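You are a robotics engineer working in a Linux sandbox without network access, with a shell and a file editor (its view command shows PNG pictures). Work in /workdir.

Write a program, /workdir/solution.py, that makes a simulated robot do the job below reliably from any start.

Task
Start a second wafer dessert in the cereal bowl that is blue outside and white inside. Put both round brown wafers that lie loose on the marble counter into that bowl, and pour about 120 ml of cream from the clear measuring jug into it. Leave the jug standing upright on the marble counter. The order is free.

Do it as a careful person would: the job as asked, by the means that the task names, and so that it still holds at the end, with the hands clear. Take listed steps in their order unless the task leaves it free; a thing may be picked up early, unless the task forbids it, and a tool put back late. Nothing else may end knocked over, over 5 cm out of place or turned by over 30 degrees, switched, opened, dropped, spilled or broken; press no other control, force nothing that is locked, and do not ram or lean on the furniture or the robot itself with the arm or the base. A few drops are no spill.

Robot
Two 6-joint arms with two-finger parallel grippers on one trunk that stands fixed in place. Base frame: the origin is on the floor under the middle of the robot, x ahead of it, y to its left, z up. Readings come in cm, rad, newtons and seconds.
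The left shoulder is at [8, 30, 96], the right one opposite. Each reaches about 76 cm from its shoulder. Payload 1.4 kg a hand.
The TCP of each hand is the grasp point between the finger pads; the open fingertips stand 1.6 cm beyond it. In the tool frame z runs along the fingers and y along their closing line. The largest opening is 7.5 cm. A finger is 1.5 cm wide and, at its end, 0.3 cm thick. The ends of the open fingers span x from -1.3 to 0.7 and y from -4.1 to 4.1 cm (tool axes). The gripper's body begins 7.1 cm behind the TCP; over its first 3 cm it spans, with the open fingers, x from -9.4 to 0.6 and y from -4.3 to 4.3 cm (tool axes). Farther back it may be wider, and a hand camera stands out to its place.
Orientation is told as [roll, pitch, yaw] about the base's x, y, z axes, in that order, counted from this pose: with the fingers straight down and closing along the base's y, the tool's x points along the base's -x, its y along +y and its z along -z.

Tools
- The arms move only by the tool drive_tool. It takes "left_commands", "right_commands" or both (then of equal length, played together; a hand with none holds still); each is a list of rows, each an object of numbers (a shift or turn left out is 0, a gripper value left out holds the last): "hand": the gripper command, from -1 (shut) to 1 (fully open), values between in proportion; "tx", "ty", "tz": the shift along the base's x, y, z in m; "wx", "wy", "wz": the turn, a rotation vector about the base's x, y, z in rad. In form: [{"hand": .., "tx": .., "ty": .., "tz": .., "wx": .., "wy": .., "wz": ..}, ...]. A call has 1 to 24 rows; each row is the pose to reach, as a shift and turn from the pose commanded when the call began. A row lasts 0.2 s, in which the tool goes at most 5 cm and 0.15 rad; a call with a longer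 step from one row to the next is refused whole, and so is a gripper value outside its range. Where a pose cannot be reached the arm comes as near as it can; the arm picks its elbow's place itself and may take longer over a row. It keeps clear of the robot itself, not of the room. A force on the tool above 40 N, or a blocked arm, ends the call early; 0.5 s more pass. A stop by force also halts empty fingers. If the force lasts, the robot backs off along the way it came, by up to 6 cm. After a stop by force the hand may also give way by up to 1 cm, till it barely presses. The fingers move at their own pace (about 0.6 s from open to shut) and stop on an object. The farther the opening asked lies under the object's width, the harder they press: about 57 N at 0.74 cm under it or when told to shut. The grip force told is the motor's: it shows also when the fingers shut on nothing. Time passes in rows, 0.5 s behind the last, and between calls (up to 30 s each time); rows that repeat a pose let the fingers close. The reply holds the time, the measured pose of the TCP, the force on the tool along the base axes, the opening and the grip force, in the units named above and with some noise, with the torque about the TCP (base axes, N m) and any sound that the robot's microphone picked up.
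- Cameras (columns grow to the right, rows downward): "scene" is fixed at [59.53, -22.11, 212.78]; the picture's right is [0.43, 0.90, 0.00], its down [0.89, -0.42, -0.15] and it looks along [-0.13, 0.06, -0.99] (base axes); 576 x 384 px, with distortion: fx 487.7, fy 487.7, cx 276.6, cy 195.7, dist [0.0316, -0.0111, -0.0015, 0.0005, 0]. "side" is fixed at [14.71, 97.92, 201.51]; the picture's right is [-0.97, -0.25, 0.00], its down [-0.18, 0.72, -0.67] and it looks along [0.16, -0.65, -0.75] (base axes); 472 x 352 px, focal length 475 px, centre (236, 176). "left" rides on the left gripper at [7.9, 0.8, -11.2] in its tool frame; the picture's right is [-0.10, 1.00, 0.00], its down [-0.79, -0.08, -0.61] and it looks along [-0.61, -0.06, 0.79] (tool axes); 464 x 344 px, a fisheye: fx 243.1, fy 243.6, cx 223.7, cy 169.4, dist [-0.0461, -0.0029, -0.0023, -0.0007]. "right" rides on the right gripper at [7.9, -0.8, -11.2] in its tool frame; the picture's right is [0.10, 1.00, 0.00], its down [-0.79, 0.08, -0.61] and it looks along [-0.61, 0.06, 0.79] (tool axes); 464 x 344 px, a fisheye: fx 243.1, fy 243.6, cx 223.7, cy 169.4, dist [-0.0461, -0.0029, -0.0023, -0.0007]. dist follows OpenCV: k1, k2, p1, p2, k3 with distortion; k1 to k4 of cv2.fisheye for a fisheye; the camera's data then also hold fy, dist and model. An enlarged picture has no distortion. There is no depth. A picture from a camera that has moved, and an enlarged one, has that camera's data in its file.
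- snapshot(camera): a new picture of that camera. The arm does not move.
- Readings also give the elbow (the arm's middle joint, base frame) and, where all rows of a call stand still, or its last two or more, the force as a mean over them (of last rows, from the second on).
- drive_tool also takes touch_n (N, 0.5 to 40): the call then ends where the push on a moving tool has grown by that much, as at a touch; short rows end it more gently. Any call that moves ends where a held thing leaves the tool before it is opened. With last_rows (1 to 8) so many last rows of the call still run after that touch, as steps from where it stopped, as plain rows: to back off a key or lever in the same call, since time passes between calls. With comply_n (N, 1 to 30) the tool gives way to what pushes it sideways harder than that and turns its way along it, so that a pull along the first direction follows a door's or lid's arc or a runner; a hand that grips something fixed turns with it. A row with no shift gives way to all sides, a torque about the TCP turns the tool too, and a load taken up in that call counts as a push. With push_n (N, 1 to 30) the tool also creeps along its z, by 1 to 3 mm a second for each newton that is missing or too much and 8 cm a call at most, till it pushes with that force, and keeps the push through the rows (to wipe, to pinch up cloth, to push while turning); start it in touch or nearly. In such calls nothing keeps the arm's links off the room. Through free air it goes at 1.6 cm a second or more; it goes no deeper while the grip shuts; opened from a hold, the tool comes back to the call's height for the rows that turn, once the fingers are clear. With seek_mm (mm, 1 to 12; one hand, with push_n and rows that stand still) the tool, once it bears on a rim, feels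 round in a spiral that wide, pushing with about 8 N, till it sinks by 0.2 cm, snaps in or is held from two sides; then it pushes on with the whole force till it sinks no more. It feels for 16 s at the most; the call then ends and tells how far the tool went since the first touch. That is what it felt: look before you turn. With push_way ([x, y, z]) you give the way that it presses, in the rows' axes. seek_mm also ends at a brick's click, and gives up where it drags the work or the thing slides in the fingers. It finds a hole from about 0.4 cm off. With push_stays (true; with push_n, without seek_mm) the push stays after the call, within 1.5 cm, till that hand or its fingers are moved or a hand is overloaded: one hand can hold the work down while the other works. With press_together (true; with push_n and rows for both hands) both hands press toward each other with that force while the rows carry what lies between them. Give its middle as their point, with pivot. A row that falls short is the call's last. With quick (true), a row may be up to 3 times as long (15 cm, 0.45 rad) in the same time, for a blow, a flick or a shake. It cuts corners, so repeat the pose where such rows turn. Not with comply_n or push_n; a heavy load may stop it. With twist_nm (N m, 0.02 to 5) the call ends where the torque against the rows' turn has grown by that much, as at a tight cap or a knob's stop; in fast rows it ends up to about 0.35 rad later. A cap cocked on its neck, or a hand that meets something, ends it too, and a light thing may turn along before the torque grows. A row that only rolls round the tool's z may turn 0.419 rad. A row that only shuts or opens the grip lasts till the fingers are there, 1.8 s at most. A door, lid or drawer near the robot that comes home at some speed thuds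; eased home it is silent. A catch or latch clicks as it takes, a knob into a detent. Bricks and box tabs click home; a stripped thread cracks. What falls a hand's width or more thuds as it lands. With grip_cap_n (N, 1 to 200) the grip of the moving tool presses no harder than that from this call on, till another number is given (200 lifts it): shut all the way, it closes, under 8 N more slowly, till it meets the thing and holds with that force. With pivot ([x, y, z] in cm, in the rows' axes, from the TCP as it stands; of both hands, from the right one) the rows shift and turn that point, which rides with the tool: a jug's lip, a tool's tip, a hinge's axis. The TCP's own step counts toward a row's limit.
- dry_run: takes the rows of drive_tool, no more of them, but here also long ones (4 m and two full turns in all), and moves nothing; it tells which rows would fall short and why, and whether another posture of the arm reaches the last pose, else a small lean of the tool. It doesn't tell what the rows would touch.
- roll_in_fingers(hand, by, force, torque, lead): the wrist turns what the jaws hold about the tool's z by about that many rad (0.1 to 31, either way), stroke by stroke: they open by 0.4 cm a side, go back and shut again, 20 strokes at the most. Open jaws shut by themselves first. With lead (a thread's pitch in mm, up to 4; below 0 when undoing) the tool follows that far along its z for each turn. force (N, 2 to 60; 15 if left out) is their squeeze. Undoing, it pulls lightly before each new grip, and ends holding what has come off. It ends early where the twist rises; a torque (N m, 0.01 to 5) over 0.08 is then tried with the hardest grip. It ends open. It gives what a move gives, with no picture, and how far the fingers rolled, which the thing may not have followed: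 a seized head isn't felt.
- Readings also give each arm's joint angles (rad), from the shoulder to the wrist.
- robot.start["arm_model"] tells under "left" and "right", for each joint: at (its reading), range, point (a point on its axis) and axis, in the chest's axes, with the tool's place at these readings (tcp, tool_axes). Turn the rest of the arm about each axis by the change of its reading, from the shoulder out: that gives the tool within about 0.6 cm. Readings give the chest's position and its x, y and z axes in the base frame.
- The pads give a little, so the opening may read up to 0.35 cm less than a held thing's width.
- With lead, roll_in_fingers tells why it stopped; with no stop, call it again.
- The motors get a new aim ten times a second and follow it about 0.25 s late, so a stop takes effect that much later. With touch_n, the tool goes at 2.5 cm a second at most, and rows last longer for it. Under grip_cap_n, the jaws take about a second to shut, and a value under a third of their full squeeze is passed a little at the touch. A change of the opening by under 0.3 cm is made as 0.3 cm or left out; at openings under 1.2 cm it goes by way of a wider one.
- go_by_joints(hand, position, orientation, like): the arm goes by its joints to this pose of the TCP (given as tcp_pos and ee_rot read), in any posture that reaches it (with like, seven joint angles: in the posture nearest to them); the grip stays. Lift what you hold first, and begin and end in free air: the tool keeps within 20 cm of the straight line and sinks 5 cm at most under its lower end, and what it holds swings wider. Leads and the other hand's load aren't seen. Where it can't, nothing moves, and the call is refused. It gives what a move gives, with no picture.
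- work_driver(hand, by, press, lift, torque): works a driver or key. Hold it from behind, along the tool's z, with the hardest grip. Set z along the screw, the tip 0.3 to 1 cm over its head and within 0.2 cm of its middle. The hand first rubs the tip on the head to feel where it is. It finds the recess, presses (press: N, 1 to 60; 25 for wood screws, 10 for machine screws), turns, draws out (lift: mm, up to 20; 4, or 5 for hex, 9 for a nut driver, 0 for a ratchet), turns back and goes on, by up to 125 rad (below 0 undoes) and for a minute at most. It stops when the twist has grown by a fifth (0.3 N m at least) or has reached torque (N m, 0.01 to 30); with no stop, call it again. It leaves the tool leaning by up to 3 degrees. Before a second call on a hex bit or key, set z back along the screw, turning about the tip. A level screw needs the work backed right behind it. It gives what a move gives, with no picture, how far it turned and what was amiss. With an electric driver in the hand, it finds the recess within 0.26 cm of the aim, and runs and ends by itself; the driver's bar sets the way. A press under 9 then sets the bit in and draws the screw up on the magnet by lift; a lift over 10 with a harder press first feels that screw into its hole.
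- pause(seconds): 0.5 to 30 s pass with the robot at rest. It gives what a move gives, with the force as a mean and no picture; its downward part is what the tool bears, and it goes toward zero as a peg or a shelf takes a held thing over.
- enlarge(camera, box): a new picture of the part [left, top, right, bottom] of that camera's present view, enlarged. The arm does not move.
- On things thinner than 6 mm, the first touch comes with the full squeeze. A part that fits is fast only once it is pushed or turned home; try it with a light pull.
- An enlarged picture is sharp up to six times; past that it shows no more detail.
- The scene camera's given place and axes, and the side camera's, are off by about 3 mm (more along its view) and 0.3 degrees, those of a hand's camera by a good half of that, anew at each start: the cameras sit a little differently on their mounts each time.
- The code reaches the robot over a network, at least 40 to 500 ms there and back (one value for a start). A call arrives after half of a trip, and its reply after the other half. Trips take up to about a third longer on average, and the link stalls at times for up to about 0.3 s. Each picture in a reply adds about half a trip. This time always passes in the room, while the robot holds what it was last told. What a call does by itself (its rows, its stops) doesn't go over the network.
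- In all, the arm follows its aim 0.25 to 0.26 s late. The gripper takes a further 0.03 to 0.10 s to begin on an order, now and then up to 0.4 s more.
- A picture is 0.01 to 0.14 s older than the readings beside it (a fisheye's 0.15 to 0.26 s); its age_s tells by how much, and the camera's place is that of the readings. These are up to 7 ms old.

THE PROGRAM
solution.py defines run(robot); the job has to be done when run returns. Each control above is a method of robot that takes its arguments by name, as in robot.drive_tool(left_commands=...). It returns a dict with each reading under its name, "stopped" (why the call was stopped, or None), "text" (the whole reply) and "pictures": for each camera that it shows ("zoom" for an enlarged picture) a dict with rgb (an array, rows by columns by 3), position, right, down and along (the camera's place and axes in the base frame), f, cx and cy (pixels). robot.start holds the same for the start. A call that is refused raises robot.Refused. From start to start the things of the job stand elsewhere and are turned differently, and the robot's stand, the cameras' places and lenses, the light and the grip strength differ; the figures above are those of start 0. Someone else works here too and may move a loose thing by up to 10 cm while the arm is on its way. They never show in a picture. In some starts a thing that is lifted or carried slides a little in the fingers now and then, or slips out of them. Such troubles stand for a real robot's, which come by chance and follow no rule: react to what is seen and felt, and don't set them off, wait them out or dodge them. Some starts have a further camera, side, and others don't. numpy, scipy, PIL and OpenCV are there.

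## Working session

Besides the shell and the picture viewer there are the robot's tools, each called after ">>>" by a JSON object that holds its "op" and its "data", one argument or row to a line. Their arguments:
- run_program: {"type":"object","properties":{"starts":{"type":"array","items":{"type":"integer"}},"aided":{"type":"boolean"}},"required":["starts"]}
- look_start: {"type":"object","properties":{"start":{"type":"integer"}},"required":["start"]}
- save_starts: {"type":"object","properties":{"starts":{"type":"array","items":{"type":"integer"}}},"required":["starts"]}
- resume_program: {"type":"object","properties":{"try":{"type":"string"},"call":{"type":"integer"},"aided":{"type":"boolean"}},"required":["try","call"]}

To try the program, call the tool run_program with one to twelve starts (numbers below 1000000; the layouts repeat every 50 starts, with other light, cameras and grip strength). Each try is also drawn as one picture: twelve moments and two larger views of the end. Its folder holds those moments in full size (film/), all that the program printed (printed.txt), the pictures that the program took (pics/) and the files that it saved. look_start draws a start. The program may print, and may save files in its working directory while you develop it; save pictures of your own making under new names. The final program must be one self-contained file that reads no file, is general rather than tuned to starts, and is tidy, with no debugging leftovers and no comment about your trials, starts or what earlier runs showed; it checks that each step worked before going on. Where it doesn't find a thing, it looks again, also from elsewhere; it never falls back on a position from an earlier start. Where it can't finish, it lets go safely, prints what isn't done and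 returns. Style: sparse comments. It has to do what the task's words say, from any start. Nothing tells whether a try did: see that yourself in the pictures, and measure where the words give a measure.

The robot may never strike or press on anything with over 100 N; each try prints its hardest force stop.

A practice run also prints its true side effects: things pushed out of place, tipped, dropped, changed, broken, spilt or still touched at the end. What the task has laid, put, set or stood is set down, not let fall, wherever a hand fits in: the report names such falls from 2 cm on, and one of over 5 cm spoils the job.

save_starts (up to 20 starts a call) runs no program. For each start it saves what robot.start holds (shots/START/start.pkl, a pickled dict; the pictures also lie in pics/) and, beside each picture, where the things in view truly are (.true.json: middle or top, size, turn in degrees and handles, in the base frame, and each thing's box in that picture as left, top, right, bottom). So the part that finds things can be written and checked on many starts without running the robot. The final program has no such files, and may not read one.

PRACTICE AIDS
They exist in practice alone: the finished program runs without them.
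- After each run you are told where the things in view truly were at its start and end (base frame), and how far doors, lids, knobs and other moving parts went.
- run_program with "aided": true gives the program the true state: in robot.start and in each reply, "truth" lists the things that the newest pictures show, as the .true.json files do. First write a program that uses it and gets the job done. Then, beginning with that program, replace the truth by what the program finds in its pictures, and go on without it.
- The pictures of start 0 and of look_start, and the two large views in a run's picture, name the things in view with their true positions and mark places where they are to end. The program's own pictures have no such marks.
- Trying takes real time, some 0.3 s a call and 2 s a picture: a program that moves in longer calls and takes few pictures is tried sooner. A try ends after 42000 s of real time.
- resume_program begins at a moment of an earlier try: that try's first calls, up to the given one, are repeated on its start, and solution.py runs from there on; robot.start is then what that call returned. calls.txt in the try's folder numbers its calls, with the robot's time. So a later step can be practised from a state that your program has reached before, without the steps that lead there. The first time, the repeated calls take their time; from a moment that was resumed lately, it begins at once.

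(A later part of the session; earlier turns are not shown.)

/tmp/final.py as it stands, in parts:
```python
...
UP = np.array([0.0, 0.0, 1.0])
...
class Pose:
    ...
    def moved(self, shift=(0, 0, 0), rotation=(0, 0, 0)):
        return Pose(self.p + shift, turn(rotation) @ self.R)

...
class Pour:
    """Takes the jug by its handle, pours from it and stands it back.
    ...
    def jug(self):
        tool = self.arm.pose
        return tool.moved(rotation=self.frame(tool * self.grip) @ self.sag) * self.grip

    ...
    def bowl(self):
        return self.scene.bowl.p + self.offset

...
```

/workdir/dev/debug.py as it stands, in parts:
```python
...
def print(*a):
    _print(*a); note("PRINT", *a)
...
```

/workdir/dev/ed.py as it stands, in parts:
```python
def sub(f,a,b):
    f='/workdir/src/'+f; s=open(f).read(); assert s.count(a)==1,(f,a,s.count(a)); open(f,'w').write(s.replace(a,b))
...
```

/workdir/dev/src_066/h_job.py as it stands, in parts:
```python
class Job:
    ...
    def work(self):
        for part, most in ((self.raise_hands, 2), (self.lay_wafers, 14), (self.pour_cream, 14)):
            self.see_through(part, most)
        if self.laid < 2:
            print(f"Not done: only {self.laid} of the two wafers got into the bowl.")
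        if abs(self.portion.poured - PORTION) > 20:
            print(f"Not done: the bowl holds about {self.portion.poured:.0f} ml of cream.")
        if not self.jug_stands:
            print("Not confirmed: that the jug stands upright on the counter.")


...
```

```bash
cd /workdir; sed -n 850,1300p /tmp/final.py
```

```text
        room = clearance(poses, opening, self.things() if things is None else things).reshape(len(paths), -1).min(1)
        merits = 6 * np.minimum(slack, 0.28) + 1.5 * np.minimum(room, 2.0)
        merits -= 40 * (1 - slack) * (slack < 0) + (5 + 12 * (0.3 - room)) * (room < 0.3)
        merits -= care * (2.5 * np.maximum(0.27 - slack, 0) + np.maximum(1.4 - room, 0))
        merits += 0.4 * np.clip(self.setbacks - 1, 0, 3) * self.chance.random(len(paths))
        return np.where((slack > least[0]) & (room > least[1]), merits, -np.inf)

    def park(self, arm):
        goal = Pose([26, 42 * arm.sign, 110], aim(0.3 * arm.sign, rad(30)))
        if arm.pose.off(goal)[0] > 5:
            arm.travel(goal, self.things())

    def cameras(self):
        """The scene camera, then others, each brought to where it overlooks the counter."""
        yield from (name for name in ("scene", "side") if name in self.rig.seen)
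        for arm in self.arms:
            arm.travel(Pose([36, 18 * arm.sign, 112], aim(0, rad(32))), self.things(), 7.5)
            yield arm.side
            self.park(arm)

    def locate(self, camera, view, candidates, measure):
        for place in candidates(view):
            close = self.rig.close_look(camera, place + 8 * UP, 11)
            pose, share = measure(close, place)
            if share > (0.72 if from_hand(close) else 0.5):
                return pose, close
        return None, None

    def find_bowl(self, camera="scene", view=None):
        bowl, close = self.locate(camera, view or self.rig.look(camera), bowl_candidates, fit_bowl)
        if bowl:
            self.bowl = bowl
            self.brown, (level, sure, _) = brown_in_bowl(close, self.bowl), bowl_level(close, self.bowl)
            self.cream = calm_cream(level) if sure > 0.2 and camera == "scene" else np.nan
        return bool(bowl)

    @property
    def wafers_in_bowl(self):
        return len(self.brown) * 0.2 ** 2 / (np.pi * WAFER[1][0] ** 2)

    def at_its_place(self, thing):
        """The scene camera's view and the bowl or the jug in it, or None where that is gone or hidden."""
        measure, height, margin = (fit_bowl, 4, 8.5) if thing is self.bowl else (fit_jug, 8, 11)
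        view = self.rig.close_look("scene", thing.p + height * UP, margin)
        pose, share = measure(view, thing.p)
        if share > 0.3 and gap(pose.p, thing.p) < 1.5:
            return view, pose

    def check_neighbours(self, place):
        """Someone may move a thing into the hand's way. One that keeps failing to show is hidden by the arm."""
        for name, thing in (("bowl", self.bowl), ("jug", self.jug)):
            if 0 < gap(thing.p, place) < 28 and self.setbacks < 3 and not self.at_its_place(thing):
                raise Trouble(f"the {name} doesn't show at its place")

    def loose_wafers(self, seen):
        """Those of the seen ones that lie outside the bowl, and those that the bowl has come to hide."""
        seen = [place for place in seen if gap(place, self.bowl.p) > 6.5]
        hidden = [place for place in self.wafers if gap(place, self.bowl.p) < 11]
        return seen + [place for place in hidden if all(gap(place, other) > 3 for other in seen)]

    def survey(self, wafers_due):
        """Finds the bowl, the jug and, if any are due, loose wafers."""
        for arm in self.arms:
            self.park(arm)
        has_bowl, jug, seen = False, None, []
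        for camera in self.cameras():
            view = self.rig.look(camera)
            has_bowl = has_bowl or self.find_bowl(camera, view)
            jug = jug or self.locate(camera, view, jug_candidates, fit_jug)[0]
            self.jug = jug or self.jug
            seen = seen or wafer_candidates(view)
            if has_bowl and jug:
                self.wafers = seen = self.loose_wafers(seen)
                if seen or not wafers_due or self.wafers_in_bowl > 1.6:
                    break
        for arm in self.arms:
            self.park(arm)
        if not (has_bowl and jug):
            raise Trouble("the upright jug isn't found" if has_bowl else "the bowl isn't found")
        self.front = min(self.front, jug.p[0], *(place[0] for place in self.wafers))

    def sight(self, arm, outline, expected, spread, search):
        """A thing's pose among the arm's own readings, each edge's share that shows, and the hand camera's view."""
        eye = (arm.pose * self.rig.mounts[arm.side]).p
        points = np.vstack([edge.points for edge in outline(expected.inverse()(eye))])
        view = self.rig.close_look(arm.side, expected(points), search + 0.5)
        pose, shares = fit(view, outline, expected, spread, search)
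        return pose, shares, view


FINGERTIP = np.array([0.6, 0, 1.6])
WAFER_OPENING = 4.8
RELEASE_OPENING = 3.8
WAFER_GRIP = 5
HOVER = BOWL_RIM + 3


def pinch(point, azimuth, pitch):
    """The hand with the low corners of its fingertips at the two sides of a wafer on point."""
    R, beyond = aim(azimuth, pitch), np.interp(pitch, rad([36, 51]), [0.02, 0.45])
    return Pose(point - R @ FINGERTIP + beyond * heading(azimuth), R)


def above(hand, height):
    back = backed(hand, 0.7 * height)
    return back.moved((height + hand.p[2] - back.p[2]) * UP)


def over_rim(hand):
    back = backed(hand, 4.0)
    return back.moved((BOWL_RIM + 3.8 - back.p[2]) * UP)


def depth_in_bowl(paths, bowl):
    """How far the open hand on each path gets inside the bowl's outer wall."""
    points = hand_at([pose for path in paths for pose in path], WAFER_OPENING)[0] - bowl.p
    depth = np.minimum(radius(BOWL_OUTSIDE, points[..., 2]) - gap(points, [0, 0]), BOWL_RIM - points[..., 2])
    return np.maximum(depth, 0).reshape(len(paths), -1).max(1)


def plan_pick(scene, arm, place, best_pitch=rad(33)):
    """The merit, azimuth and pitch of the arm's best pinch at place."""
    options = [(azimuth, pitch) for azimuth in rad(np.arange(-90, 91, 10)) for pitch in rad(np.r_[25:46:5, 48, 51])]
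    paths = [[above(pinch(place, *option), height) for height in (0, 1.5, 3, 6, HOVER)] for option in options]
    merits = scene.merits(arm, paths, WAFER_OPENING, least=(-0.4, -1.5)) - 40 * depth_in_bowl(paths, scene.bowl)
    merits -= [4 * abs(pitch - best_pitch) for _, pitch in options]
    return merits.max(), *options[merits.argmax()]


def plan_release(scene, arm, held_pitch, azimuths=rad(np.arange(-90, 91, 15))):
    """The merit and the pose, in the bowl's frame, of the best way to lay the wafer on a free spot."""
    hands, costs = [], []
    for azimuth in azimuths:
        for ahead, aside in ((-3.0, 0), (-1.6, 0), (0, 0), (1.2, 0), (1.0, -1.5), (1.0, 1.5), (2.4, 0)):
            spot = about_z(azimuth) @ [ahead, aside, BOWL_INSIDE[0][0]]
            taken = np.sum(gap(scene.brown, spot) < 1.4) > 10
            for pitch in rad(np.arange(20, 71, 5)):
                for drop in (0.4, 0.9, 1.4, 2.0, 3.0, 3.8):
                    drop = max(drop, 1.4 * taken, 1.4 * abs(np.sin(pitch - held_pitch)) + 0.2) + 0.7 * (ahead < -2)
                    hands.append(pinch(spot + min(drop, 3.8) * UP, azimuth, pitch))
                    costs.append(1.5 * drop + 2 * (drop > 1.5) + 2 * (drop > 2.5) + 1.5 * taken + 0.5 * (ahead == 0))
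    paths = [[scene.bowl * hand, scene.bowl * over_rim(hand)] for hand in hands]
    merits = scene.merits(arm, paths, RELEASE_OPENING, care=12, misread=scene.misread[arm]) - costs
    return merits.max(), hands[merits.argmax()] if merits.max() > -np.inf else None


def plan_relay(scene, arm, held_pitch, own_merit):
    """Where the arm can set the wafer down for the other one, if that reaches into the bowl much better."""
    other, plans = next(each for each in scene.arms if each is not arm), [(-np.inf, None)]
    if own_merit < 0 and plan_release(scene, other, rad(35))[0] > own_merit + 8:
        for place in (np.array([scene.front + x, y, COUNTER]) for x in (1, 5) for y in range(-12, 13, 4)):
            if gap(scene.things(), place).min() > 4 and all(gap(wafer, place) > 6 for wafer in scene.wafers):
                merit, azimuth, pitch = plan_pick(scene, arm, place, held_pitch)
                plans.append((merit + plan_pick(scene, other, place)[0], pinch(place, azimuth, pitch)))
    return max(plans, key=lambda plan: plan[0])[1]


class WaferMove:
    """Lays one wafer into the bowl, or within reach of the hand that can do so."""

    def __init__(self, scene, place):
        self.scene, self.place, self.wafer, plans = scene, place, Pose(place), []
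        for arm in scene.arms:
            merit, azimuth, pitch = plan_pick(scene, arm, place)
            if merit > -np.inf:
                release = plan_release(scene, arm, pitch)
                plans.append((merit + max(release[0], -30), arm, azimuth, pitch, release))
        if not plans:
            raise Trouble("no hand reaches the wafer")
        _, self.arm, self.azimuth, self.pitch, (merit, self.release) = max(plans, key=lambda plan: plan[0])
        self.hand = pinch(self.arm.pinch_trim * heading(self.azimuth), self.azimuth, self.pitch)
        self.relay = plan_relay(scene, self.arm, self.pitch, merit)
        if not (self.release or self.relay):
            raise Trouble("no hand can take the wafer to the bowl")

    def held(self):
        return 1.9 < self.arm.width < 3.3

    def forget_place(self):
        self.scene.wafers = [place for place in self.scene.wafers if place is not self.place]

    def sight(self, spread, search):
        self.wafer, shares, _ = self.scene.sight(self.arm, wafer_outline, self.wafer, spread, search)
        if np.mean(shares) < 0.4:
            self.forget_place()
            raise Trouble("the wafer isn't where it was seen")

    def touch_down(self):
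        """Sets the fingertips on the counter again and again, till they stand at the wafer's middle."""
        arm = self.arm
        arm.settle((self.wafer * self.hand).moved(0.8 * UP - 0.15 * heading(self.azimuth)), 0.2)
        hover = arm.aimed
        for tolerance in (0.12, 0.14, 0.17, 0.2, 0.3):
            stops = [arm.aimed] + [hover.moved(height * UP) for height in (1.0, -2.6, -1.9)]
            if not arm.command([pose for a, b in zip(stops, stops[1:]) for pose in line(a, b, 0.6)]):
                break
            self.sight([2, 2, 2, 0.02, 0.02, 1e-3], 0.8)
            ahead, aside, up = ((self.wafer * self.hand).p - arm.pose.p) @ about_z(self.azimuth)
            # A wafer that seems to lie over the fingertips has been judged too near.
            ahead += 0.5 * up
            if abs(ahead) < tolerance and abs(aside) < 0.55:
                return
            hover = hover.moved(about_z(self.azimuth) @ [ahead, aside, 0])
        raise Trouble("the fingertips don't get to the wafer's middle")

    def pick(self):
        scene, arm, hand = self.scene, self.arm, self.hand
        arm.travel(self.wafer * above(hand, HOVER), scene.things(), WAFER_OPENING)
        for height, near, search in ((HOVER, 1.0, 3.5), (5, 0.8, 1.5), (2, 0.25, 1.0)):
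            arm.settle(self.wafer * above(hand, height), near)
            scene.check_neighbours(self.place)
            self.sight(FROM_HAND, search)
        before = self.wafer
        self.touch_down()
        arm.grip(0, grip_cap_n=WAFER_GRIP)
        if not self.held() or arm.width < 2.4 - 0.1 * scene.setbacks:
            self.trim_pinch(before)
            raise Trouble("the wafer isn't pinched at its middle")
        from_bowl = unit(self.place - scene.bowl.p) * max(0, 10 - gap(self.place, scene.bowl.p))
        lifted = arm.pose.moved(2.5 * UP)
        arm.glide(lifted, lifted.moved(from_bowl), (self.wafer * above(hand, 3)).moved(2 * UP + from_bowl), step=0.8)
        if not self.held():
            raise Trouble("the wafer has slipped out")
        self.forget_place()

    def trim_pinch(self, before):
        """A wafer that escapes ahead was pinched short of its middle, and the other way round."""
        arm, self.wafer = self.arm, before
        arm.grip(WAFER_OPENING)
        arm.glide(arm.pose.moved(3 * UP), before * above(self.hand, 2), step=1.0)
        arm.settle(before * above(self.hand, 2), 0.25)
        self.sight(FROM_HAND, 2.5)
        arm.pinch_trim += np.clip(0.2 * (self.wafer.p - before.p) @ heading(self.azimuth), -0.2, 0.2)

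    def reach_bowl(self):
        """Brings the wafer over the rim. Gives the bowl as the hand sees it."""
        scene, arm = self.scene, self.arm
        for _ in range(3):
            lookout = scene.bowl * over_rim(self.release)
            arm.travel(lookout, scene.things())
            arm.swing_to(lookout.p[2], 1.2)
            bowl, shares, _ = scene.sight(arm, bowl_from_aside, scene.bowl, FROM_HAND, 3.5)
            if np.mean(shares) > 0.68 and min(shares) > 0.4 and gap(bowl.p, scene.bowl.p) < 4:
                return bowl
            arm.travel(self.wafer * above(self.hand, HOVER), scene.things())
            scene.find_bowl()
            self.release = plan_release(scene, arm, self.pitch)[1]
            if not self.release:
                break
        raise Trouble("the bowl isn't where the hand can reach into it")

    def lay(self):
        scene, arm, bowl = self.scene, self.arm, self.reach_bowl()
        scene.misread[arm] = bowl * scene.bowl.inverse()
        release = plan_release(scene, arm, self.pitch, [bearing(self.release.R[:, 2])])[1]
        if not release:
            raise Trouble("the bowl is too far for this hand")
        goal = bowl * release
        top = arm.swung(goal, BOWL_RIM + 4.2 - release.p[2])
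        for near in (0.5, 0.7, 1.2):
            arm.glide(top, step=0.8, swing=0.04)
            arm.swing_to(top.p[2], 0.8)
            if gap(arm.pose.p, top.p) < near:
                break
        else:
            raise Trouble("the wafer doesn't get over its place")
        try:
            arm.swing_to(goal.p[2], 0.35)
            if not self.held():
                raise Trouble("the wafer has slipped out")
            arm.grip(RELEASE_OPENING)
        finally:
            arm.swing_to(top.p[2], 0.8)

    def set_down(self, hand):
        arm = self.arm
        if self.held():
            arm.travel(above(hand, HOVER), self.scene.things())
            for height, near in ((4, 0.8), (1.5, 0.5), (0, 0.4)):
                arm.settle(above(hand, height), near, step=0.7)
        arm.grip(WAFER_OPENING)
        arm.glide(above(arm.pose, 5))

    def put_back(self):
        for _ in range(3):
            try:
                return self.set_down(self.wafer * self.hand)
            except Trouble as trouble:
                print(f"While the wafer is put back, {trouble}.")

    def run(self):
        """Tells whether the wafer has got into the bowl."""
        try:
            self.pick()
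            if self.relay:
                self.set_down(self.relay)
            else:
                self.lay()
        except Trouble:
            self.put_back()
            raise
        return not self.relay


RIM_OPENING = 4.5
RIM_GRIP = 25
BAR_OPENING = 3.6
CARRY_HEIGHT = 3.0
HEADROOM = 1.6
JUG_FARTHEST = 62.0
JUG_LOWER = JUG_BODY[(JUG_BODY[:, 2] < 11) & (JUG_BODY[:, 0] < 6)]


def by_handle(pitch):
    """The hand in the jug's frame, with the handle's bar between its fingertips."""
    y, z = (np.interp(pitch, rad([62, 70, 77]), part) for part in ([-0.8, -0.4, -0.1], [7.3, 7.4, 8.0]))
    return Pose([JUG_BAR, y, z], aim(np.pi / 2, pitch))


def before_handle(hand):
    """Far enough back and up for the hand's camera to look down on the cream."""
    back = backed(hand, 7.0)
    return back.moved((11.0 - back(HAND_CAMERA)[2]) * UP)


def by_rim(a, way, pitch):
    """The hand in the jug's frame, with the wall between its fingertips."""
    return Pose(ring(5.8, JUG_RIM - 0.4, a), aim(a + way * np.pi / 2, pitch))


def over_jug(hand):
    return backed(hand, 5).moved(4 * UP)


def pouring(bowl, azimuth, tilt):
    """The jug's pose at this tilt, low and clear of the counter and of the bowl."""
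    short = np.interp(tilt, rad([0, 32]), [9.5, 2.8])
    past_rim = BOWL_RIM + 0.4 + (7.45 - short + 0.85 / np.cos(tilt)) / np.tan(tilt + 0.066)
    past_counter = CARRY_HEIGHT + JUG_RIM * np.cos(tilt) - 2.1 * np.sin(tilt)
    R = tipped(azimuth, tilt)
    height = max(past_rim, past_counter, BOWL_RIM + 2.8) + np.interp(tilt, rad([0, 40]), [0, HEADROOM])
    return Pose(bowl - short * heading(azimuth) + height * UP - R @ JUG_LIP, R)


def round_bowl(bowl, a, b):
    """Upright poses from a to b that keep their distance from the bowl."""
    swing, by = wrap(bearing(b.p - bowl) - bearing(a.p - bowl)), wrap(b.yaw - a.yaw)
    poses = []
    for share in np.linspace(0, 1, 2 + int(max(norm(b.p - a.p) / 1.5, abs(by) / 0.06))):
        p = bowl + heading(bearing(a.p - bowl) + swing * share) * (gap(a.p, bowl) * (1 - share) + gap(b.p, bowl) * share)
        poses.append(Pose([*p[:2], a.p[2] + (b.p[2] - a.p[2]) * share], about_z(a.yaw + by * share)))
    return poses


def plan_pour(scene):
    """The arm, grasp and spout azimuth for the pour, and how the jug has to stand for that grasp."""
    bowl, plans = scene.bowl(BOWL_BODY), []
    room = min(2, apart(scene.jug(JUG_BODY), bowl) - 0.1)
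    azimuths = rad(np.arange(30, 116, 5))
    nearer = min(0, max(JUG_FARTHEST, scene.front + 5) - scene.jug.p[0])
    stands = [scene.jug.moved([nearer * bool(shift or by), shift, 0], rad(by) * UP)
              for shift in (0, 4, 8, -4) for by in range(-180, 180, 10)]
    stands = [jug for jug in stands if np.sin(jug.yaw) < 0.3 and apart(jug(JUG_BODY), bowl) > room]
    effort = np.array([1.5 * (shift + by > 0.01) + 0.15 * shift + 0.4 * by for shift, by in map(scene.jug.off, stands)])
    for arm in scene.arms:
        # The farther out the jug is held, the more the arm sags.
        reach = np.array([gap(pouring(scene.bowl.p, azimuth, rad(55))([0, 0, 4]), arm.chain.points[1]) for azimuth in azimuths])
        strain = 0.2 * np.maximum(reach - 52, 0) + 0.5 * np.abs(azimuths - rad(85))
        for pitch in rad([62, 70, 77]):
            hand = by_handle(pitch)
            paths = [[pouring(scene.bowl.p, azimuth, rad(tilt)) * hand for tilt in (0, 25, 45, 60, 78)] for azimuth in azimuths]
            pours = scene.merits(arm, paths, 1.0, bowl) - strain
            paths = [[jug * hand, jug * backed(hand, 4), jug * before_handle(hand), (jug * hand).moved(4 * UP)] for jug in stands]
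            picks = scene.merits(arm, paths, BAR_OPENING, bowl) - effort
            plans.append((pours.max() + picks.max() - pitch, arm, hand, azimuths[pours.argmax()], stands[picks.argmax()]))
    merit, *plan = max(plans, key=lambda plan: plan[0])
    if merit == -np.inf:
        raise Trouble("no hand can pour from the jug into the bowl")
    return plan


def plan_swivel(scene, goal):
    """The arm, its pinch on the jug's rim, and the jug's poses while it is turned toward goal."""
    bowl, short, plans = scene.bowl(BOWL_BODY), wrap(goal.yaw - scene.jug.yaw), []
    room = min(1.5, apart(scene.jug(JUG_BODY), bowl) - 0.1)
    hands = [by_rim(rad(side * a), way, rad(pitch)) for a in range(30, 151, 15) for side in (1, -1)
             for way in (1, -1) for pitch in range(15, 61, 9)]
    cramped = np.array([[abs(hand.p[0]) > 4.5] for hand in hands])
    for by in (short, short - np.copysign(2 * np.pi, short)):
        shares = np.linspace(0, 1, 2 + int(abs(by) / rad(15)))
        early = np.minimum(shares * max(1, abs(by) / rad(45)), 1)
        jugs = [scene.jug.moved((goal.p - scene.jug.p) * [first, share, 0], UP * by * share) for first, share in zip(early, shares)]
        if min(apart(jug(JUG_BODY), bowl) for jug in jugs) < room:
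            continue
        paths = [[jug * hand, jug * over_jug(hand)] for hand in hands for jug in jugs]
        # Other things stand on the counter's far side, so the hand keeps to the near one.
        depth = hand_at([path[0] for path in paths], RIM_OPENING)[0][..., 0].max(1) - scene.jug.p[0]
        for arm in scene.arms:
            merits = scene.merits(arm, paths, RIM_OPENING, bowl) - np.where(depth > 10, np.inf, 0.1 * np.maximum(depth - 4, 0))
            merits = np.minimum.accumulate(merits.reshape(len(hands), -1), axis=1) - cramped
            merits = (merits + 5 * shares - abs(by) + 1.5 * (shares == 1))[:, 1:]
            i, j = np.unravel_index(merits.argmax(), merits.shape)
            plans.append((merits[i, j], arm, hands[i], jugs[:j + 2]))
    if all(plan[0] == -np.inf for plan in plans):
        raise Trouble("the jug can't be turned")
    return max(plans, key=lambda plan: plan[0])[1:]


def swivel(scene, goal):
    """Turns the jug on the counter by its rim, so that its handle can be taken."""
    arm, hand, jugs = plan_swivel(scene, goal)
    jug = scene.jug
    arm.travel(jug * over_jug(hand), scene.things(), RIM_OPENING)
    for hover, near, search in ((over_jug(hand), 0.8, 3.0), (hand.moved(3.2 * UP), 0.4, 1.2)):
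        arm.settle(jug * hover, near)
        jug, shares, _ = scene.sight(arm, jug_top, jug, FROM_HAND, search)
        if np.mean(shares) < 0.45:
            raise Trouble("the jug isn't where it was seen")
    try:
        for height in (2.4, 1.0, 0):
            arm.settle(jug * hand.moved(height * UP), 0.35, tries=2)
        slack = arm.lead
        arm.grip(0, grip_cap_n=RIM_GRIP)
        scene.check_neighbours(scene.jug.p)
        held = scene.jug.inverse() * arm.pose
        way = [pose for a, b in zip(jugs, jugs[1:]) for pose in line(a * held, b * held, 0.7, 0.07)]
        for i in range(0, len(way), 6):
            if not 0.1 < arm.width < 1.5:
                raise Trouble("the jug's rim isn't held")
            reached = arm.follow(way[i:i + 6])
            scene.jug = arm.pose * held.inverse()
            if not reached:
                break
        arm.command(line(arm.aimed, arm.pose.plus(slack), 0.5, 0.04))
    finally:
        arm.grip(RIM_OPENING)
        arm.glide(arm.pose.moved(3.5 * UP), over_jug(arm.pose), step=1.2)


PORTION = 120
SHORTFALL = 13
AFTERFLOW = 5
LOAD_SAG = np.array([0, -0.06, 0])
ONSET = rad(3.2)


class Portion:
    """What has gone into the bowl, by three measures."""

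    def __init__(self, scene):
        self.scene, self.full, self.metered, self.lost = scene, None, 0.0, 0.0
```

```bash
cd /workdir; cat dev/x15.py; cat dev/debug.py; cat dev/x21.py; sed -n 1241p /tmp/final.py; cat dev/ed.py
```

```text
_pr, _pp = plan_release, plan_pick
def plan_release(scene, arm, held_pitch):
    return (-np.inf, None) if arm.side == "left" else _pr(scene, arm, held_pitch)
def plan_pick(scene, arm, place, best_pitch=rad(33)):
    r = _pp(scene, arm, place, best_pitch)
    return (-np.inf, *r[1:]) if arm.side == "right" and place[1] > 14 else r
_meter = Pour.meter
_first = [True]
def _m(self):
    global PORTION
    if _first[0]:
        PORTION = 70 if self.volume < 330 else 98
    _first[0] = False
    try:
        _meter(self)
    finally:
        PORTION = 120
Pour.meter = _m


# ---- dev only ----
import re as _re
np.set_printoptions(precision=2, suppress=True, linewidth=200)
_rig = []
_log = open("log.txt", "w")
def _fmt(a):
    if isinstance(a, (float, np.floating)): return f"{a:.2f}"
    if isinstance(a, (list, tuple)): return "[" + " ".join(_fmt(x) for x in a) + "]"
    return str(a)
_print = print
def note(*a):
    r = _rig[0]
    _print(f"#{r.n} t{r.state['clock']:.0f}", *map(_fmt, a), file=_log, flush=True)
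def print(*a):
    _print(*a); note("PRINT", *a)
_init, _call = Rig.__init__, Rig.call
def _i(self, robot):
    _rig[:] = [self]; self.n = 0; self.last = {}; _init(self, robot)
def _c(self, name, **k):
    r = _call(self, name, **k); self.n += 1
    if name == "drive_tool":
        odd = [l for l in r["text"].splitlines() if not _re.match(r"\s*(clock|left_|right_|chest|truth|\[|\w+ joints allow)", l)]
        rows = len(k.get("left_commands") or k.get("right_commands"))
        if r["stopped"] or len(odd) > 1 or (odd and len(odd[0]) > 40): note("TEXT", rows, "stopped" if r["stopped"] else "", " | ".join(odd)[:400])
    seen = {}
    for t in r.get("truth", []):
        if t["name"] in ("vanilla wafer", "cereal bowl", "measuring jug") and (t["name"] != "vanilla wafer" or t["centre"][0] < 76):
            seen.setdefault(t["name"], []).append(t)
    for n, ts in seen.items():
        for t in ts:
            key = np.r_[t["centre"], t.get("tilt", 0) / 5, (t.get("yaw", 0) / 10 if "jug" in n else 0)]
            old = self.last.setdefault(n, [])
            if not any(np.abs(key - o).max() < 0.25 for o in old[-6:]):
                old.append(key); note("      TRUE", n.split()[1], t["centre"], "yaw", t.get("yaw"), "tilt", t.get("tilt"))
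    return r
Rig.__init__, Rig.call = _i, _c

def lag(arm):
    def exact(pose):
        q = arm.joints.copy()
        for _ in range(8):
            p, R, places, axes = arm.chain.forward(q[None])
            J = np.concatenate([np.cross(axes[0], p[0] - places[0]), axes[0]], -1).T
            q += np.linalg.solve(J, Pose(p[0], R[0]).way_to(pose))
        return q
    return "dq" + str(np.round(1000 * (exact(arm.aimed) - exact(arm.pose))[1:4]).astype(int)) + " q2 %.3f" % arm.joints[1]

def run(robot):
    job = Job(robot)
    job.see_through(job.raise_hands, 2); job.see_through(job.lay_wafers, 14)
    _print("laid", job.laid)
        jugs = [scene.jug.moved((goal.p - scene.jug.p) * [first, share, 0], UP * by * share) for first, share in zip(early, shares)]
def sub(f,a,b):
    f='/workdir/src/'+f; s=open(f).read(); assert s.count(a)==1,(f,a,s.count(a)); open(f,'w').write(s.replace(a,b))
def between(f,a,b,new):
    f='/workdir/src/'+f; s=open(f).read(); assert s.count(a)==1,(f,a,s.count(a)); i=s.index(a); j=s.index(b,i) if b else len(s); open(f,'w').write(s[:i]+new+s[j:])
```

```bash
cd /workdir; cat dev/x23.py; grep -n "state\|survey" runs/066_start475/log.txt runs/066_start512/log.txt | cut -c1-140; sed -n 84,96p runs/066_start475/calls.txt | cut -c1-120
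```

```text
def run(robot):
    pics = {c: robot.snapshot(camera=c)["pictures"][c] for c in ("scene", "left", "right")}
    robot.start["pictures"] = pics
    job = Job(robot)
    arm = job.scene.arms[0]
    arm.glide(above(arm.pose, 5))
    job.scene.wafers = [np.array([52.5, -1.5, 90.]), np.array([72.5, 21.5, 90.])]
    job.see_through(job.raise_hands, 2); job.see_through(job.lay_wafers, 14)
    _print("laid", job.laid)
runs/066_start475/log.txt:8:#7 t6 survey [[ 39. -14.  90.] [49. 14. 90.]] 0.00
runs/066_start475/log.txt:9:#7 t6 state 0 0.00 [0.00 0.00 0.00]
runs/066_start475/log.txt:38:#37 t52 survey [[49. 14. 90.]] 1.00
runs/066_start475/log.txt:39:#37 t52 state 1 0.00 [0.00 0.00 0.00]
runs/066_start475/log.txt:65:#67 t100 survey [] 1.83
runs/066_start475/log.txt:66:#67 t100 state 2 0.00 [0.00 0.00 0.00]
runs/066_start475/log.txt:70:#70 t100 survey [] 1.84
runs/066_start475/log.txt:71:#70 t100 state 2 0.00 [0.00 0.00 0.00]
runs/066_start475/log.txt:89:#91 t133 survey [] 1.84
runs/066_start475/log.txt:90:#91 t133 state 2 0.00 [0.00 0.00 0.00]
runs/066_start475/log.txt:316:#206 t240 survey [] 1.96
runs/066_start475/log.txt:317:#206 t240 state 2 120.69 [113.75 126.89 120.69]
runs/066_start512/log.txt:8:#7 t8 survey [[46.  23.5 90. ] [44.  -2.5 90. ]] 0.00
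runs/066_start512/log.txt:9:#7 t8 state 0 0.00 [0.00 0.00 0.00]
runs/066_start512/log.txt:40:#39 t71 survey [[44.  -2.5 90. ]] 1.05
runs/066_start512/log.txt:41:#39 t71 state 1 0.00 [0.00 0.00 0.00]
runs/066_start512/log.txt:66:#69 t128 survey [] 2.10
runs/066_start512/log.txt:67:#69 t128 state 2 0.00 [0.00 0.00 0.00]
runs/066_start512/log.txt:71:#72 t128 survey [] 2.11
runs/066_start512/log.txt:72:#72 t128 state 2 0.00 [0.00 0.00 0.00]
runs/066_start512/log.txt:90:#93 t170 survey [] 2.10
runs/066_start512/log.txt:91:#93 t170 state 2 0.00 [0.00 0.00 0.00]
runs/066_start512/log.txt:106:#113 t207 survey [] 2.10
runs/066_start512/log.txt:107:#113 t207 state 2 0.00 [0.00 0.00 0.00]
runs/066_start512/log.txt:301:#218 t361 survey [] 2.06
runs/066_start512/log.txt:302:#218 t361 state 2 111.05 [115.93 108.18 111.05]
84 124.7 s drive_tool
85 125.7 s drive_tool
86 127.5 s drive_tool
87 129.7 s drive_tool
88 132.6 s drive_tool
89 132.7 s snapshot
90 133.4 s enlarge
91 134.1 s enlarge
92 138.3 s drive_tool
93 138.4 s enlarge
94 140.4 s drive_tool
95 140.5 s enlarge
96 141.7 s drive_tool
```

```bash
cd /workdir/dev; PYTHONPATH=. python3 - <<'E'
from ed import *
sub('f_jug.py','''        jugs = [scene.jug.moved((goal.p - scene.jug.p) * [first, share, 0], UP * by * share) for first, share in zip(early, shares)]
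''','''        jugs = [scene.jug.moved((goal.p - scene.jug.p) * [first, share, 0], UP * by * share)
                for first, share in zip(early, shares)]
''')
sub('h_job.py','''        if self.laid < 2:
            print(f"Not done: only {self.laid} of the two wafers got into the bowl.")
        if abs(self.portion.poured - PORTION) > 20:
            print(f"Not done: the bowl holds about {self.portion.poured:.0f} ml of cream.")
''','''        print(f"The bowl has got {min(self.laid, 2)} of the two wafers and about {self.portion.poured:.0f} ml of cream.")
        if self.laid < 2:
            print("Not done: putting both wafers into the bowl.")
        if abs(self.portion.poured - PORTION) > 20:
            print(f"Not done: pouring about {PORTION} ml of cream.")
''')
E
cat > x25.py <<'E'

_meter = Pour.meter
_first = [True]
def _m(self):
    global PORTION
    if _first[0]:
        PORTION = 96
    _first[0] = False
    try:
        _meter(self)
    finally:
        PORTION = 120
Pour.meter = _m
def run(robot):
    robot.start["pictures"] = {c: robot.snapshot(camera=c)["pictures"][c] for c in ("scene", "left", "right")}
    Job(robot).work()
E
cd ..; sh dev/build.sh dev/x25.py
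```

```text
1749 solution.py
```

>>> {"op": "resume_program", "data": {
  "try": "066_start475",
  "call": 91,
  "aided": true
}}

```text
start 475: the program ran to its end; ended at 359 s after 211 calls; force stops 0; side effects: none; picture: runs/067_start475/film.png
truly, at the start (base frame, cm): vanilla wafer middle [49.7, 14.2, 90.4], turned 23.0 degrees; cereal bowl middle [51.9, -3.7, 93.4], turned -101.0 degrees; vanilla wafer middle [39.8, -13.9, 90.4], turned 46.0 degrees; measuring jug middle [49.0, -30.6, 97.2], turned 39.0 degrees; counter front top [46.0, -10.0, 90.0], turned -90.0 degrees; kitchen scale tare button middle [54.8, 54.9, 91.9], slid to -0.0 (shut 0.0, open 0.2); top utensil unit drawer middle [57.3, 48.0, 78.0], slid to 0.0 (shut 0.0, open 47.5); stemless glass middle [72.0, 39.0, 96.0], turned -92.0 degrees
truly, at the end (base frame, cm): vanilla wafer middle [54.2, -1.2, 92.9], turned 64.0 degrees; cereal bowl middle [51.9, -3.7, 93.4], turned -101.0 degrees; vanilla wafer middle [52.5, -4.1, 92.9], turned 83.0 degrees; measuring jug middle [49.6, -33.9, 97.2], turned -46.0 degrees; counter front top [46.0, -10.0, 90.0], turned -90.0 degrees; kitchen scale tare button middle [54.8, 54.9, 91.9], slid to -0.0 (shut 0.0, open 0.2)
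truly, parts that move: kitchen scale tare button slides from 0 (shut) to 2 (open) mm: -0 at the start, -0 to -0 on the way, -0 at the end; top utensil unit drawer slides from 0 (shut) to 475 (open) mm: 0 at the start, 0 to 0 on the way, 0 at the end; stand mixer beater turns from 0 (shut) to 180 (open) degrees: 0 at the start, 0 to 0 on the way, 0 at the end; stand mixer head turns from 0 (shut) to 50 (open) degrees: -0 at the start, -0 to -0 on the way, -0 at the end
The bowl has got 2 of the two wafers and about 114 ml of cream.
```

>>> {"op": "resume_program", "data": {
  "try": "066_start512",
  "call": 113,
  "aided": true
}}

```text
start 512: the program ran to its end; ended at 508 s after 193 calls; force stops 0; side effects: none; picture: runs/068_start512/film.png
truly, at the start (base frame, cm): vanilla wafer middle [46.3, 22.0, 90.4], turned -77.0 degrees; cereal bowl middle [57.9, 2.0, 93.4], turned 14.0 degrees; vanilla wafer middle [44.3, -3.8, 90.4], turned -148.0 degrees; measuring jug middle [58.6, -30.2, 97.2], turned 89.0 degrees; counter front top [51.0, -5.0, 90.0], turned -90.0 degrees; right dish cupboard door middle [42.4, -31.9, 51.1], turned to 0.0 degrees (shut 0.0, open 108.0); top utensil unit drawer middle [62.3, 53.0, 78.0], slid to 0.0 (shut 0.0, open 47.5); kitchen scale tare button middle [59.8, 59.9, 91.9], slid to -0.0 (shut 0.0, open 0.2)
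truly, at the end (base frame, cm): vanilla wafer middle [59.6, 1.3, 92.8], turned -33.0 degrees; cereal bowl middle [57.9, 2.0, 93.4], turned 14.0 degrees; vanilla wafer middle [57.1, 3.0, 92.9], turned -98.0 degrees; measuring jug middle [59.6, -31.4, 97.2], turned -151.0 degrees; counter front top [51.0, -5.0, 90.0], turned -90.0 degrees
truly, parts that move: right dish cupboard door turns from 0 (shut) to 108 (open) degrees: 0 at the start, 0 to 0 on the way, 0 at the end; top utensil unit drawer slides from 0 (shut) to 475 (open) mm: 0 at the start, 0 to 0 on the way, 0 at the end; kitchen scale tare button slides from 0 (shut) to 2 (open) mm: -0 at the start, -0 to -0 on the way, -0 at the end; left dish cupboard door turns from 0 (shut) to 108 (open) degrees: 0 at the start, 0 to 0 on the way, 0 at the end; second utensil unit drawer slides from 0 (shut) to 475 (open) mm: 0 at the start, 0 to 0 on the way, 0 at the end; stand mixer beater turns from 0 (shut) to 180 (open) degrees: 0 at the start, 0 to 0 on the way, 0 at the end; stand mixer head turns from 0 (shut) to 50 (open) degrees: -0 at the start, -0 to -0 on the way, -0 at the end
The bowl has got 2 of the two wafers and about 114 ml of cream.
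```

```bash
cd /workdir; for d in runs/067_* runs/068_*; do echo $d; grep -h "POURED\|state\|PRINT\| P B" $d/log.txt | cut -c1-110 | tail -24; done
```

```text
runs/067_start475
#75 t202 P B 51.40 J T [67.00 69.59] -> 57.60 = 58.30 rate 9.04
#78 t204 P B 59.34 J T [71.82 71.10] -> 63.76 = 65.88 rate 7.77
#81 t205 P B 69.20 J T [74.13 70.84] -> 70.60 = 71.07 rate 5.67
#84 t206 P B 69.20 J T [80.15 81.28] -> 73.22 = 74.35 rate 4.13
#87 t207 P B 76.63 J T [83.48 81.29] -> 78.82 = 78.65 rate 3.76
#90 t209 P B 87.62 J T [91.28 91.42] -> 88.92 = 87.20 rate 4.71
#105 t237 U 265.18 0.23 POURED 93.03
#109 t241 state 2 87.92 [87.20 93.03 87.92]
#127 t266 state 2 87.92 [87.20 93.03 87.92]
#129 t272 U 264.00 0.26 POURED 94.21
#159 t311 P B 87.92 J T [0.00 0] -> 87.92 = 87.92 rate 0.00
#162 t313 P B 87.92 J T [0.05 0] -> 87.94 = 87.92 rate 0.00
#165 t315 P B 87.92 J T [-7.62 0] -> 86.00 = 87.92 rate 0.00
#168 t316 P B 87.92 J T [1.90 0] -> 88.40 = 87.47 rate 0.00
#171 t318 P B 87.92 J T [2.57 0] -> 88.57 = 88.34 rate 0.26
#174 t319 P B 87.92 J T [0.76 0] -> 88.11 = 88.76 rate 0.43
#177 t321 P B 89.30 J T [9.30 0] -> 91.16 = 90.24 rate 0.52
#180 t322 P B 92.08 J T [7.95 0] -> 92.63 = 92.40 rate 1.01
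#183 t324 P B 97.75 J T [17.27 0] -> 98.67 = 97.52 rate 2.24
#186 t325 P B 105.06 J T [24.66 11.24] -> 106.38 = 104.71 rate 3.66
#189 t326 P B 111.05 J T [30.97 10.68] -> 111.81 = 112.06 rate 4.90
#204 t353 U 238.71 0.28 POURED 119.50
#208 t357 state 2 114.09 [112.06 119.50 114.09]
#208 t357 PRINT The bowl has got 2 of the two wafers and about 114 ml of cream.
runs/068_start512
#68 t308 P B 22.12 J T [23.42 5.21] -> 20.79 = 16.93 rate 2.16
#71 t311 P B 42.71 J T [43.77 26.13] -> 41.35 = 37.59 rate 4.87
#74 t314 P B 60.71 J T [58.61 44.05] -> 58.55 = 58.06 rate 6.42
#77 t316 P B 72.13 J T [69.64 44.60] -> 68.77 = 71.38 rate 6.04
#80 t319 P B 79.70 J T [76.15 45.26] -> 75.32 = 77.76 rate 4.27
#83 t322 P B 106.26 J T [80.64 55.33] -> 85.62 = 85.12 rate 3.41
#86 t324 P B 111.59 J T [83.56 56.32] -> 87.10 = 88.95 rate 2.58
#103 t364 U 290.32 0.25 POURED 85.34
#107 t369 state 2 88.95 [88.95 85.34 93.48]
#109 t377 U 291.00 0.25 POURED 84.66
#140 t433 P B 115.20 J T [0.00 0] -> 101.91 = 88.95 rate 0.00
#143 t437 P B 115.20 J T [1.22 0] -> 102.75 = 88.95 rate 0.00
#146 t441 P B 115.20 J T [2.61 0] -> 103.65 = 88.95 rate 0.00
#149 t443 P B 115.20 J T [3.79 0] -> 104.37 = 104.34 rate 0.24
#152 t446 P B 115.20 J T [0.00 0] -> 101.91 = 102.97 rate 0.00
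#155 t449 P B 115.20 J T [0.40 0] -> 102.19 = 102.00 rate 0.00
#158 t451 P B 115.20 J T [0.63 0] -> 102.35 = 101.84 rate 0.00
#161 t454 P B 117.02 J T [-0.90 0] -> 101.14 = 101.59 rate 0.00
#164 t456 P B 120.69 J T [6.13 0] -> 106.31 = 104.67 rate 0.45
#167 t459 P B 128.16 J T [12.18 0] -> 110.30 = 109.38 rate 1.16
#170 t461 P B 135.81 J T [18.36 1.40] -> 114.47 = 114.65 rate 1.76
#186 t500 U 270.31 0.24 POURED 105.35
#190 t505 state 2 114.09 [114.65 105.35 114.09]
#190 t505 PRINT The bowl has got 2 of the two wafers and about 114 ml of cream.
```

```bash
cd /workdir; grep -h " B [0-9.]* [0-9.]*/\|calm" runs/068_start512/log.txt | cut -c1-60 | tr '\n' ';'; echo; ls runs/068_start512/pics | tail -50 | tr '\n' ' '; cat /tmp/sh.py
```

```text
#4 t214 calm 0.94 0.23;#7 t214 calm 0.94 0.23;#23 t240 calm 0.94 0.23;#36 t268 calm 0.90 0.27;#44 t285 B 0.86 0.12/86;#47 t289 B 0.88 0.17/93;#50 t292 B 0.90 0.15/54;#53 t295 B 0.88 0.17/49;#56 t298 B 0.90 0.17/59;#59 t300 B 0.92 0.18/67;#62 t303 B 0.90 0.19/86;#65 t306 B 0.90 0.21/41;#68 t308 B 1.22 0.26/105;#71 t311 B 1.60 0.20/85;#74 t314 B 1.88 0.15/72;#77 t316 B 2.04 0.19/76;#80 t319 B 2.14 0.15/62;#83 t322 B 2.46 0.19/80;#86 t324 B 2.52 0.19/47;#106 t369 calm 2.62 0.40;#120 t390 calm 2.60 0.40;#132 t416 calm 2.60 0.48;#140 t433 B 2.56 0.23/51;#143 t437 B 2.56 0.23/72;#146 t441 B 2.56 0.23/36;#149 t443 B 2.56 0.23/26;#152 t446 B 2.56 0.21/27;#155 t449 B 2.56 0.19/53;#158 t451 B 2.56 0.20/64;#161 t454 B 2.58 0.20/38;#164 t456 B 2.62 0.20/43;#167 t459 B 2.70 0.20/74;#170 t461 B 2.78 0.19/65;#189 t505 calm 2.90 0.42;
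296_zoom.json 296_zoom.png 299_zoom.json 299_zoom.png 300_zoom.json 300_zoom.png 302_zoom.json 302_zoom.png 303_zoom.json 303_zoom.png 305_zoom.json 305_zoom.png 306_zoom.json 306_zoom.png 308_zoom.json 308_zoom.png 309_zoom.json 309_zoom.png 311_zoom.json 311_zoom.png 312_zoom.json 312_zoom.png 314_zoom.json 314_zoom.png 315_zoom.json 315_zoom.png 317_zoom.json 317_zoom.png 318_zoom.json 318_zoom.png 320_zoom.json 320_zoom.png 321_zoom.json 321_zoom.png 323_zoom.json 323_zoom.png 324_zoom.json 324_zoom.png 330_zoom.json 330_zoom.png 336_zoom.json 336_zoom.png 342_zoom.json 342_zoom.png 344_scene.json 344_scene.png 345_zoom.json 345_zoom.png 346_zoom.json 346_zoom.png import sys,glob,json
from PIL import Image,ImageDraw
run=sys.argv[1]; ns=sys.argv[2:]
W=320; cols=4; rows=(len(ns)+cols-1)//cols
o=Image.new('RGB',(W*cols,W*rows))
for i,n in enumerate(ns):
    m=Image.open(glob.glob(f'runs/{run}/pics/{int(n):03d}_*.png')[0]).convert('RGB'); m.thumbnail((W,W)); ImageDraw.Draw(m).text((3,3),n,fill=(255,0,0)); o.paste(m,(W*(i%cols),W*(i//cols)))
o.save('/tmp/m1.png')
```

```bash
cd /workdir; python3 /tmp/sh.py 068_start512 296 305 315 321 324 345 300 312
```

```text
(no output)
```

View /tmp/m1.png

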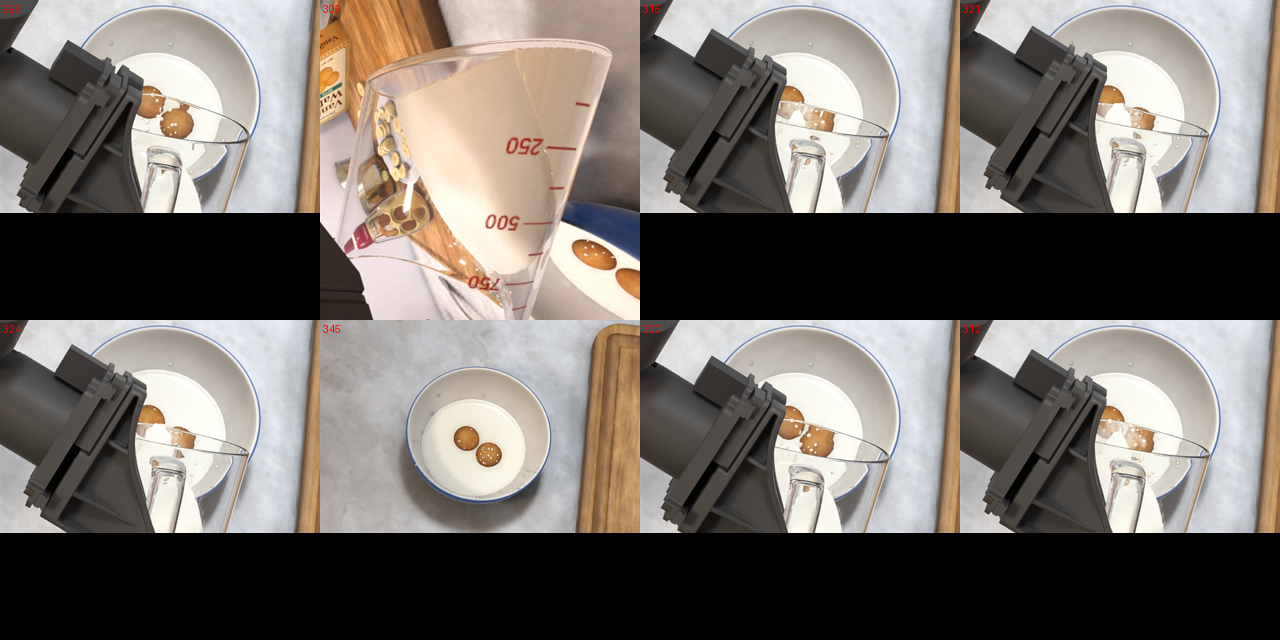

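```bash
cd /workdir; cat dev/p3.py | head -40; cat dev/t.py | head -40; head -30 dev/q1.py; sed -n 138,142p runs/068_start512/calls.txt; grep -n "place" runs/068_start512/log.txt | tail -3
```

```text
from p1 import *
for f in sorted(glob.glob('/workdir/src/[d-h]_*.py')): exec(compile(open(f).read(),f,'exec'))
def note(*a): pass
class R0:
    def __init__(s,n): s.start=pickle.load(open(f'/workdir/shots/{n}/start.pkl','rb'))
def plan(s,bowl,jug,ws):
    j=Scene(Rig(R0(s))); j.bowl,j.jug=bowl,jug; t0=time.time(); o=f'{s} y{np.degrees(j.jug.yaw):.0f}: '
    try:
        for w in ws:
            m=WaferMove(j,w); h=m.release; sp=h(FINGERTIP); j.brown=np.vstack([j.brown]+[sp+ring(r,0,AROUND[::3]) for r in (.3,.6,.9,1.1,1.3)])
            o+=f'{m.arm.side[0]} az{np.degrees(m.azimuth):.0f} p{np.degrees(m.pitch):.0f}->{np.degrees(np.arccos(-h.R[2,2])):.0f} {sp[0]:.0f},{sp[1]:.0f} h{sp[2]-.75:.1f}; '
        for _ in range(5):
            arm,hand,az,st=plan_pour(j)
            if max(st.off(j.jug))<.01: o+=f'POUR {arm.side[0]} p{np.degrees(np.arccos(-hand.R[2,2])):.0f} b{np.degrees(az):.0f}'; break
            a,h,js=plan_swivel(j,st); o+=f'[{a.side[0]} p{np.degrees(np.arccos(-h.R[2,2])):.0f} {np.degrees(js[-1].yaw):.0f}/{np.degrees(st.yaw):.0f} dy{js[-1].p[1]-j.jug.p[1]:.0f}] '; j.jug=js[-1]
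    except Trouble as e: o+='!!! '+str(e)
    print(o,f'{time.time()-t0:.0f}s',flush=True)
if __name__=='__main__':
  for s in map(int,sys.argv[1:]) if sys.argv[1:] else range(40): plan(s,*layout(s))
import sys,json,glob,pickle; sys.path.insert(0,'/workdir/dev')
for f in sorted(glob.glob('/workdir/src/[a-c]_*.py')): exec(compile(open(f).read(),f,'exec'))
np.set_printoptions(precision=2,suppress=True,linewidth=160)
def lv(f):
    import vis; return View(vis.load(f[:-4] if f.endswith('.png') else f))
def draw(view,edges,pose,k=2,im=None,col=(0,0,255)):
    if im is None: im=cv2.resize(view.rgb[:,:,::-1].astype('u1'),None,fx=k,fy=k,interpolation=cv2.INTER_CUBIC)
    for e in edges:
        for u in view.project(pose(e.points if isinstance(e,Edge) else e)):
            if np.abs(u).max()<5000: cv2.circle(im,tuple(((u+.5)*k-.5).round().astype(int).tolist()),1,col,-1)
    return im
def sheet(ims,cols,w=None,out='/workdir/dev/m1.png'):
    if w: ims=[cv2.resize(i,None,fx=w/i.shape[1],fy=w/i.shape[1],interpolation=cv2.INTER_AREA) for i in ims]
    W=max(i.shape[1] for i in ims);H=max(i.shape[0] for i in ims); c=np.zeros((H*-(-len(ims)//cols),W*cols,3),'u1')
    for k,i in enumerate(ims): c[k//cols*H:k//cols*H+i.shape[0],k%cols*W:k%cols*W+i.shape[1]]=i
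    cv2.imwrite(out,c)
import glob,re,pickle,numpy as np
runs={}
for f in sorted(glob.glob('/workdir/runs/0*_start*/log.txt')):
    name=f.split('/')[3].replace('_start',':')
    if int(name[:3])<36: continue
    L=open(f).read().splitlines(); cur=None; V=None
    for l in L:
        w=l.split()
        if len(w)<3: continue
        if w[2]=='U':
            if cur and cur['steps'] and 'end' not in cur: cur['end']=float(w[3]); runs.setdefault(name,cur)
            V=float(w[3])
        if w[2]=='pour' : plan=max(re.findall(r'\[(-?[\d.]+) (left|right) ([\d.]+)',l),key=lambda p:float(p[0]),default=None)
        if w[2]=='bar' and name not in runs: cur=dict(V=V,steps=[],plan=plan,first=None,wz=[]); st=None
        if not cur or 'end' in cur:
            if cur and w[2]=='calm' and 'calm' not in cur: cur['calm']=float(w[3])
            continue
        t=float(w[1][1:])
        if w[2]=='tilt': st=dict(t=t,step=float(w[3]),lean=float(w[4]),B=None,J=None,n=int(w[0][1:]),lip=[float(x) for x in re.search(r'lip \[(.*?)\]',l).group(1).split()])
        if w[2]=='J':
            v=[float(x) for x in w[3:8]]
            if st is None: cur['first']=v
            else: st['J']=v
        if w[2]=='B' and st: st['B']=(float(w[3]),*map(float,w[4].split('/'))) if '/' in w[4] else (float(w[3]),float(w[4]),30)
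        if w[2]=='P' and st:
            st['amount']=float(w[-3]); st['rate']=float(w[-1]); st['seen']=float(w[4]); cur['steps'].append(st)
        if w[2]=='TRUE' and w[3]=='wafer' and st: cur['wz'].append((t,float(w[6].strip(']'))))
pickle.dump(runs,open('/workdir/dev/pours.pkl','wb'))
print(len(runs))
138 240.6 s snapshot
139 242.0 s enlarge
140 243.8 s drive_tool
141 245.3 s drive_tool
142 247.8 s drive_tool
289:#164 t456 place [58.07  3.47 90.  ] 0.56
297:#167 t459 place [58.07  3.47 90.  ] 0.54
303:#170 t461 place [58.08  3.47 90.  ] 0.53
```

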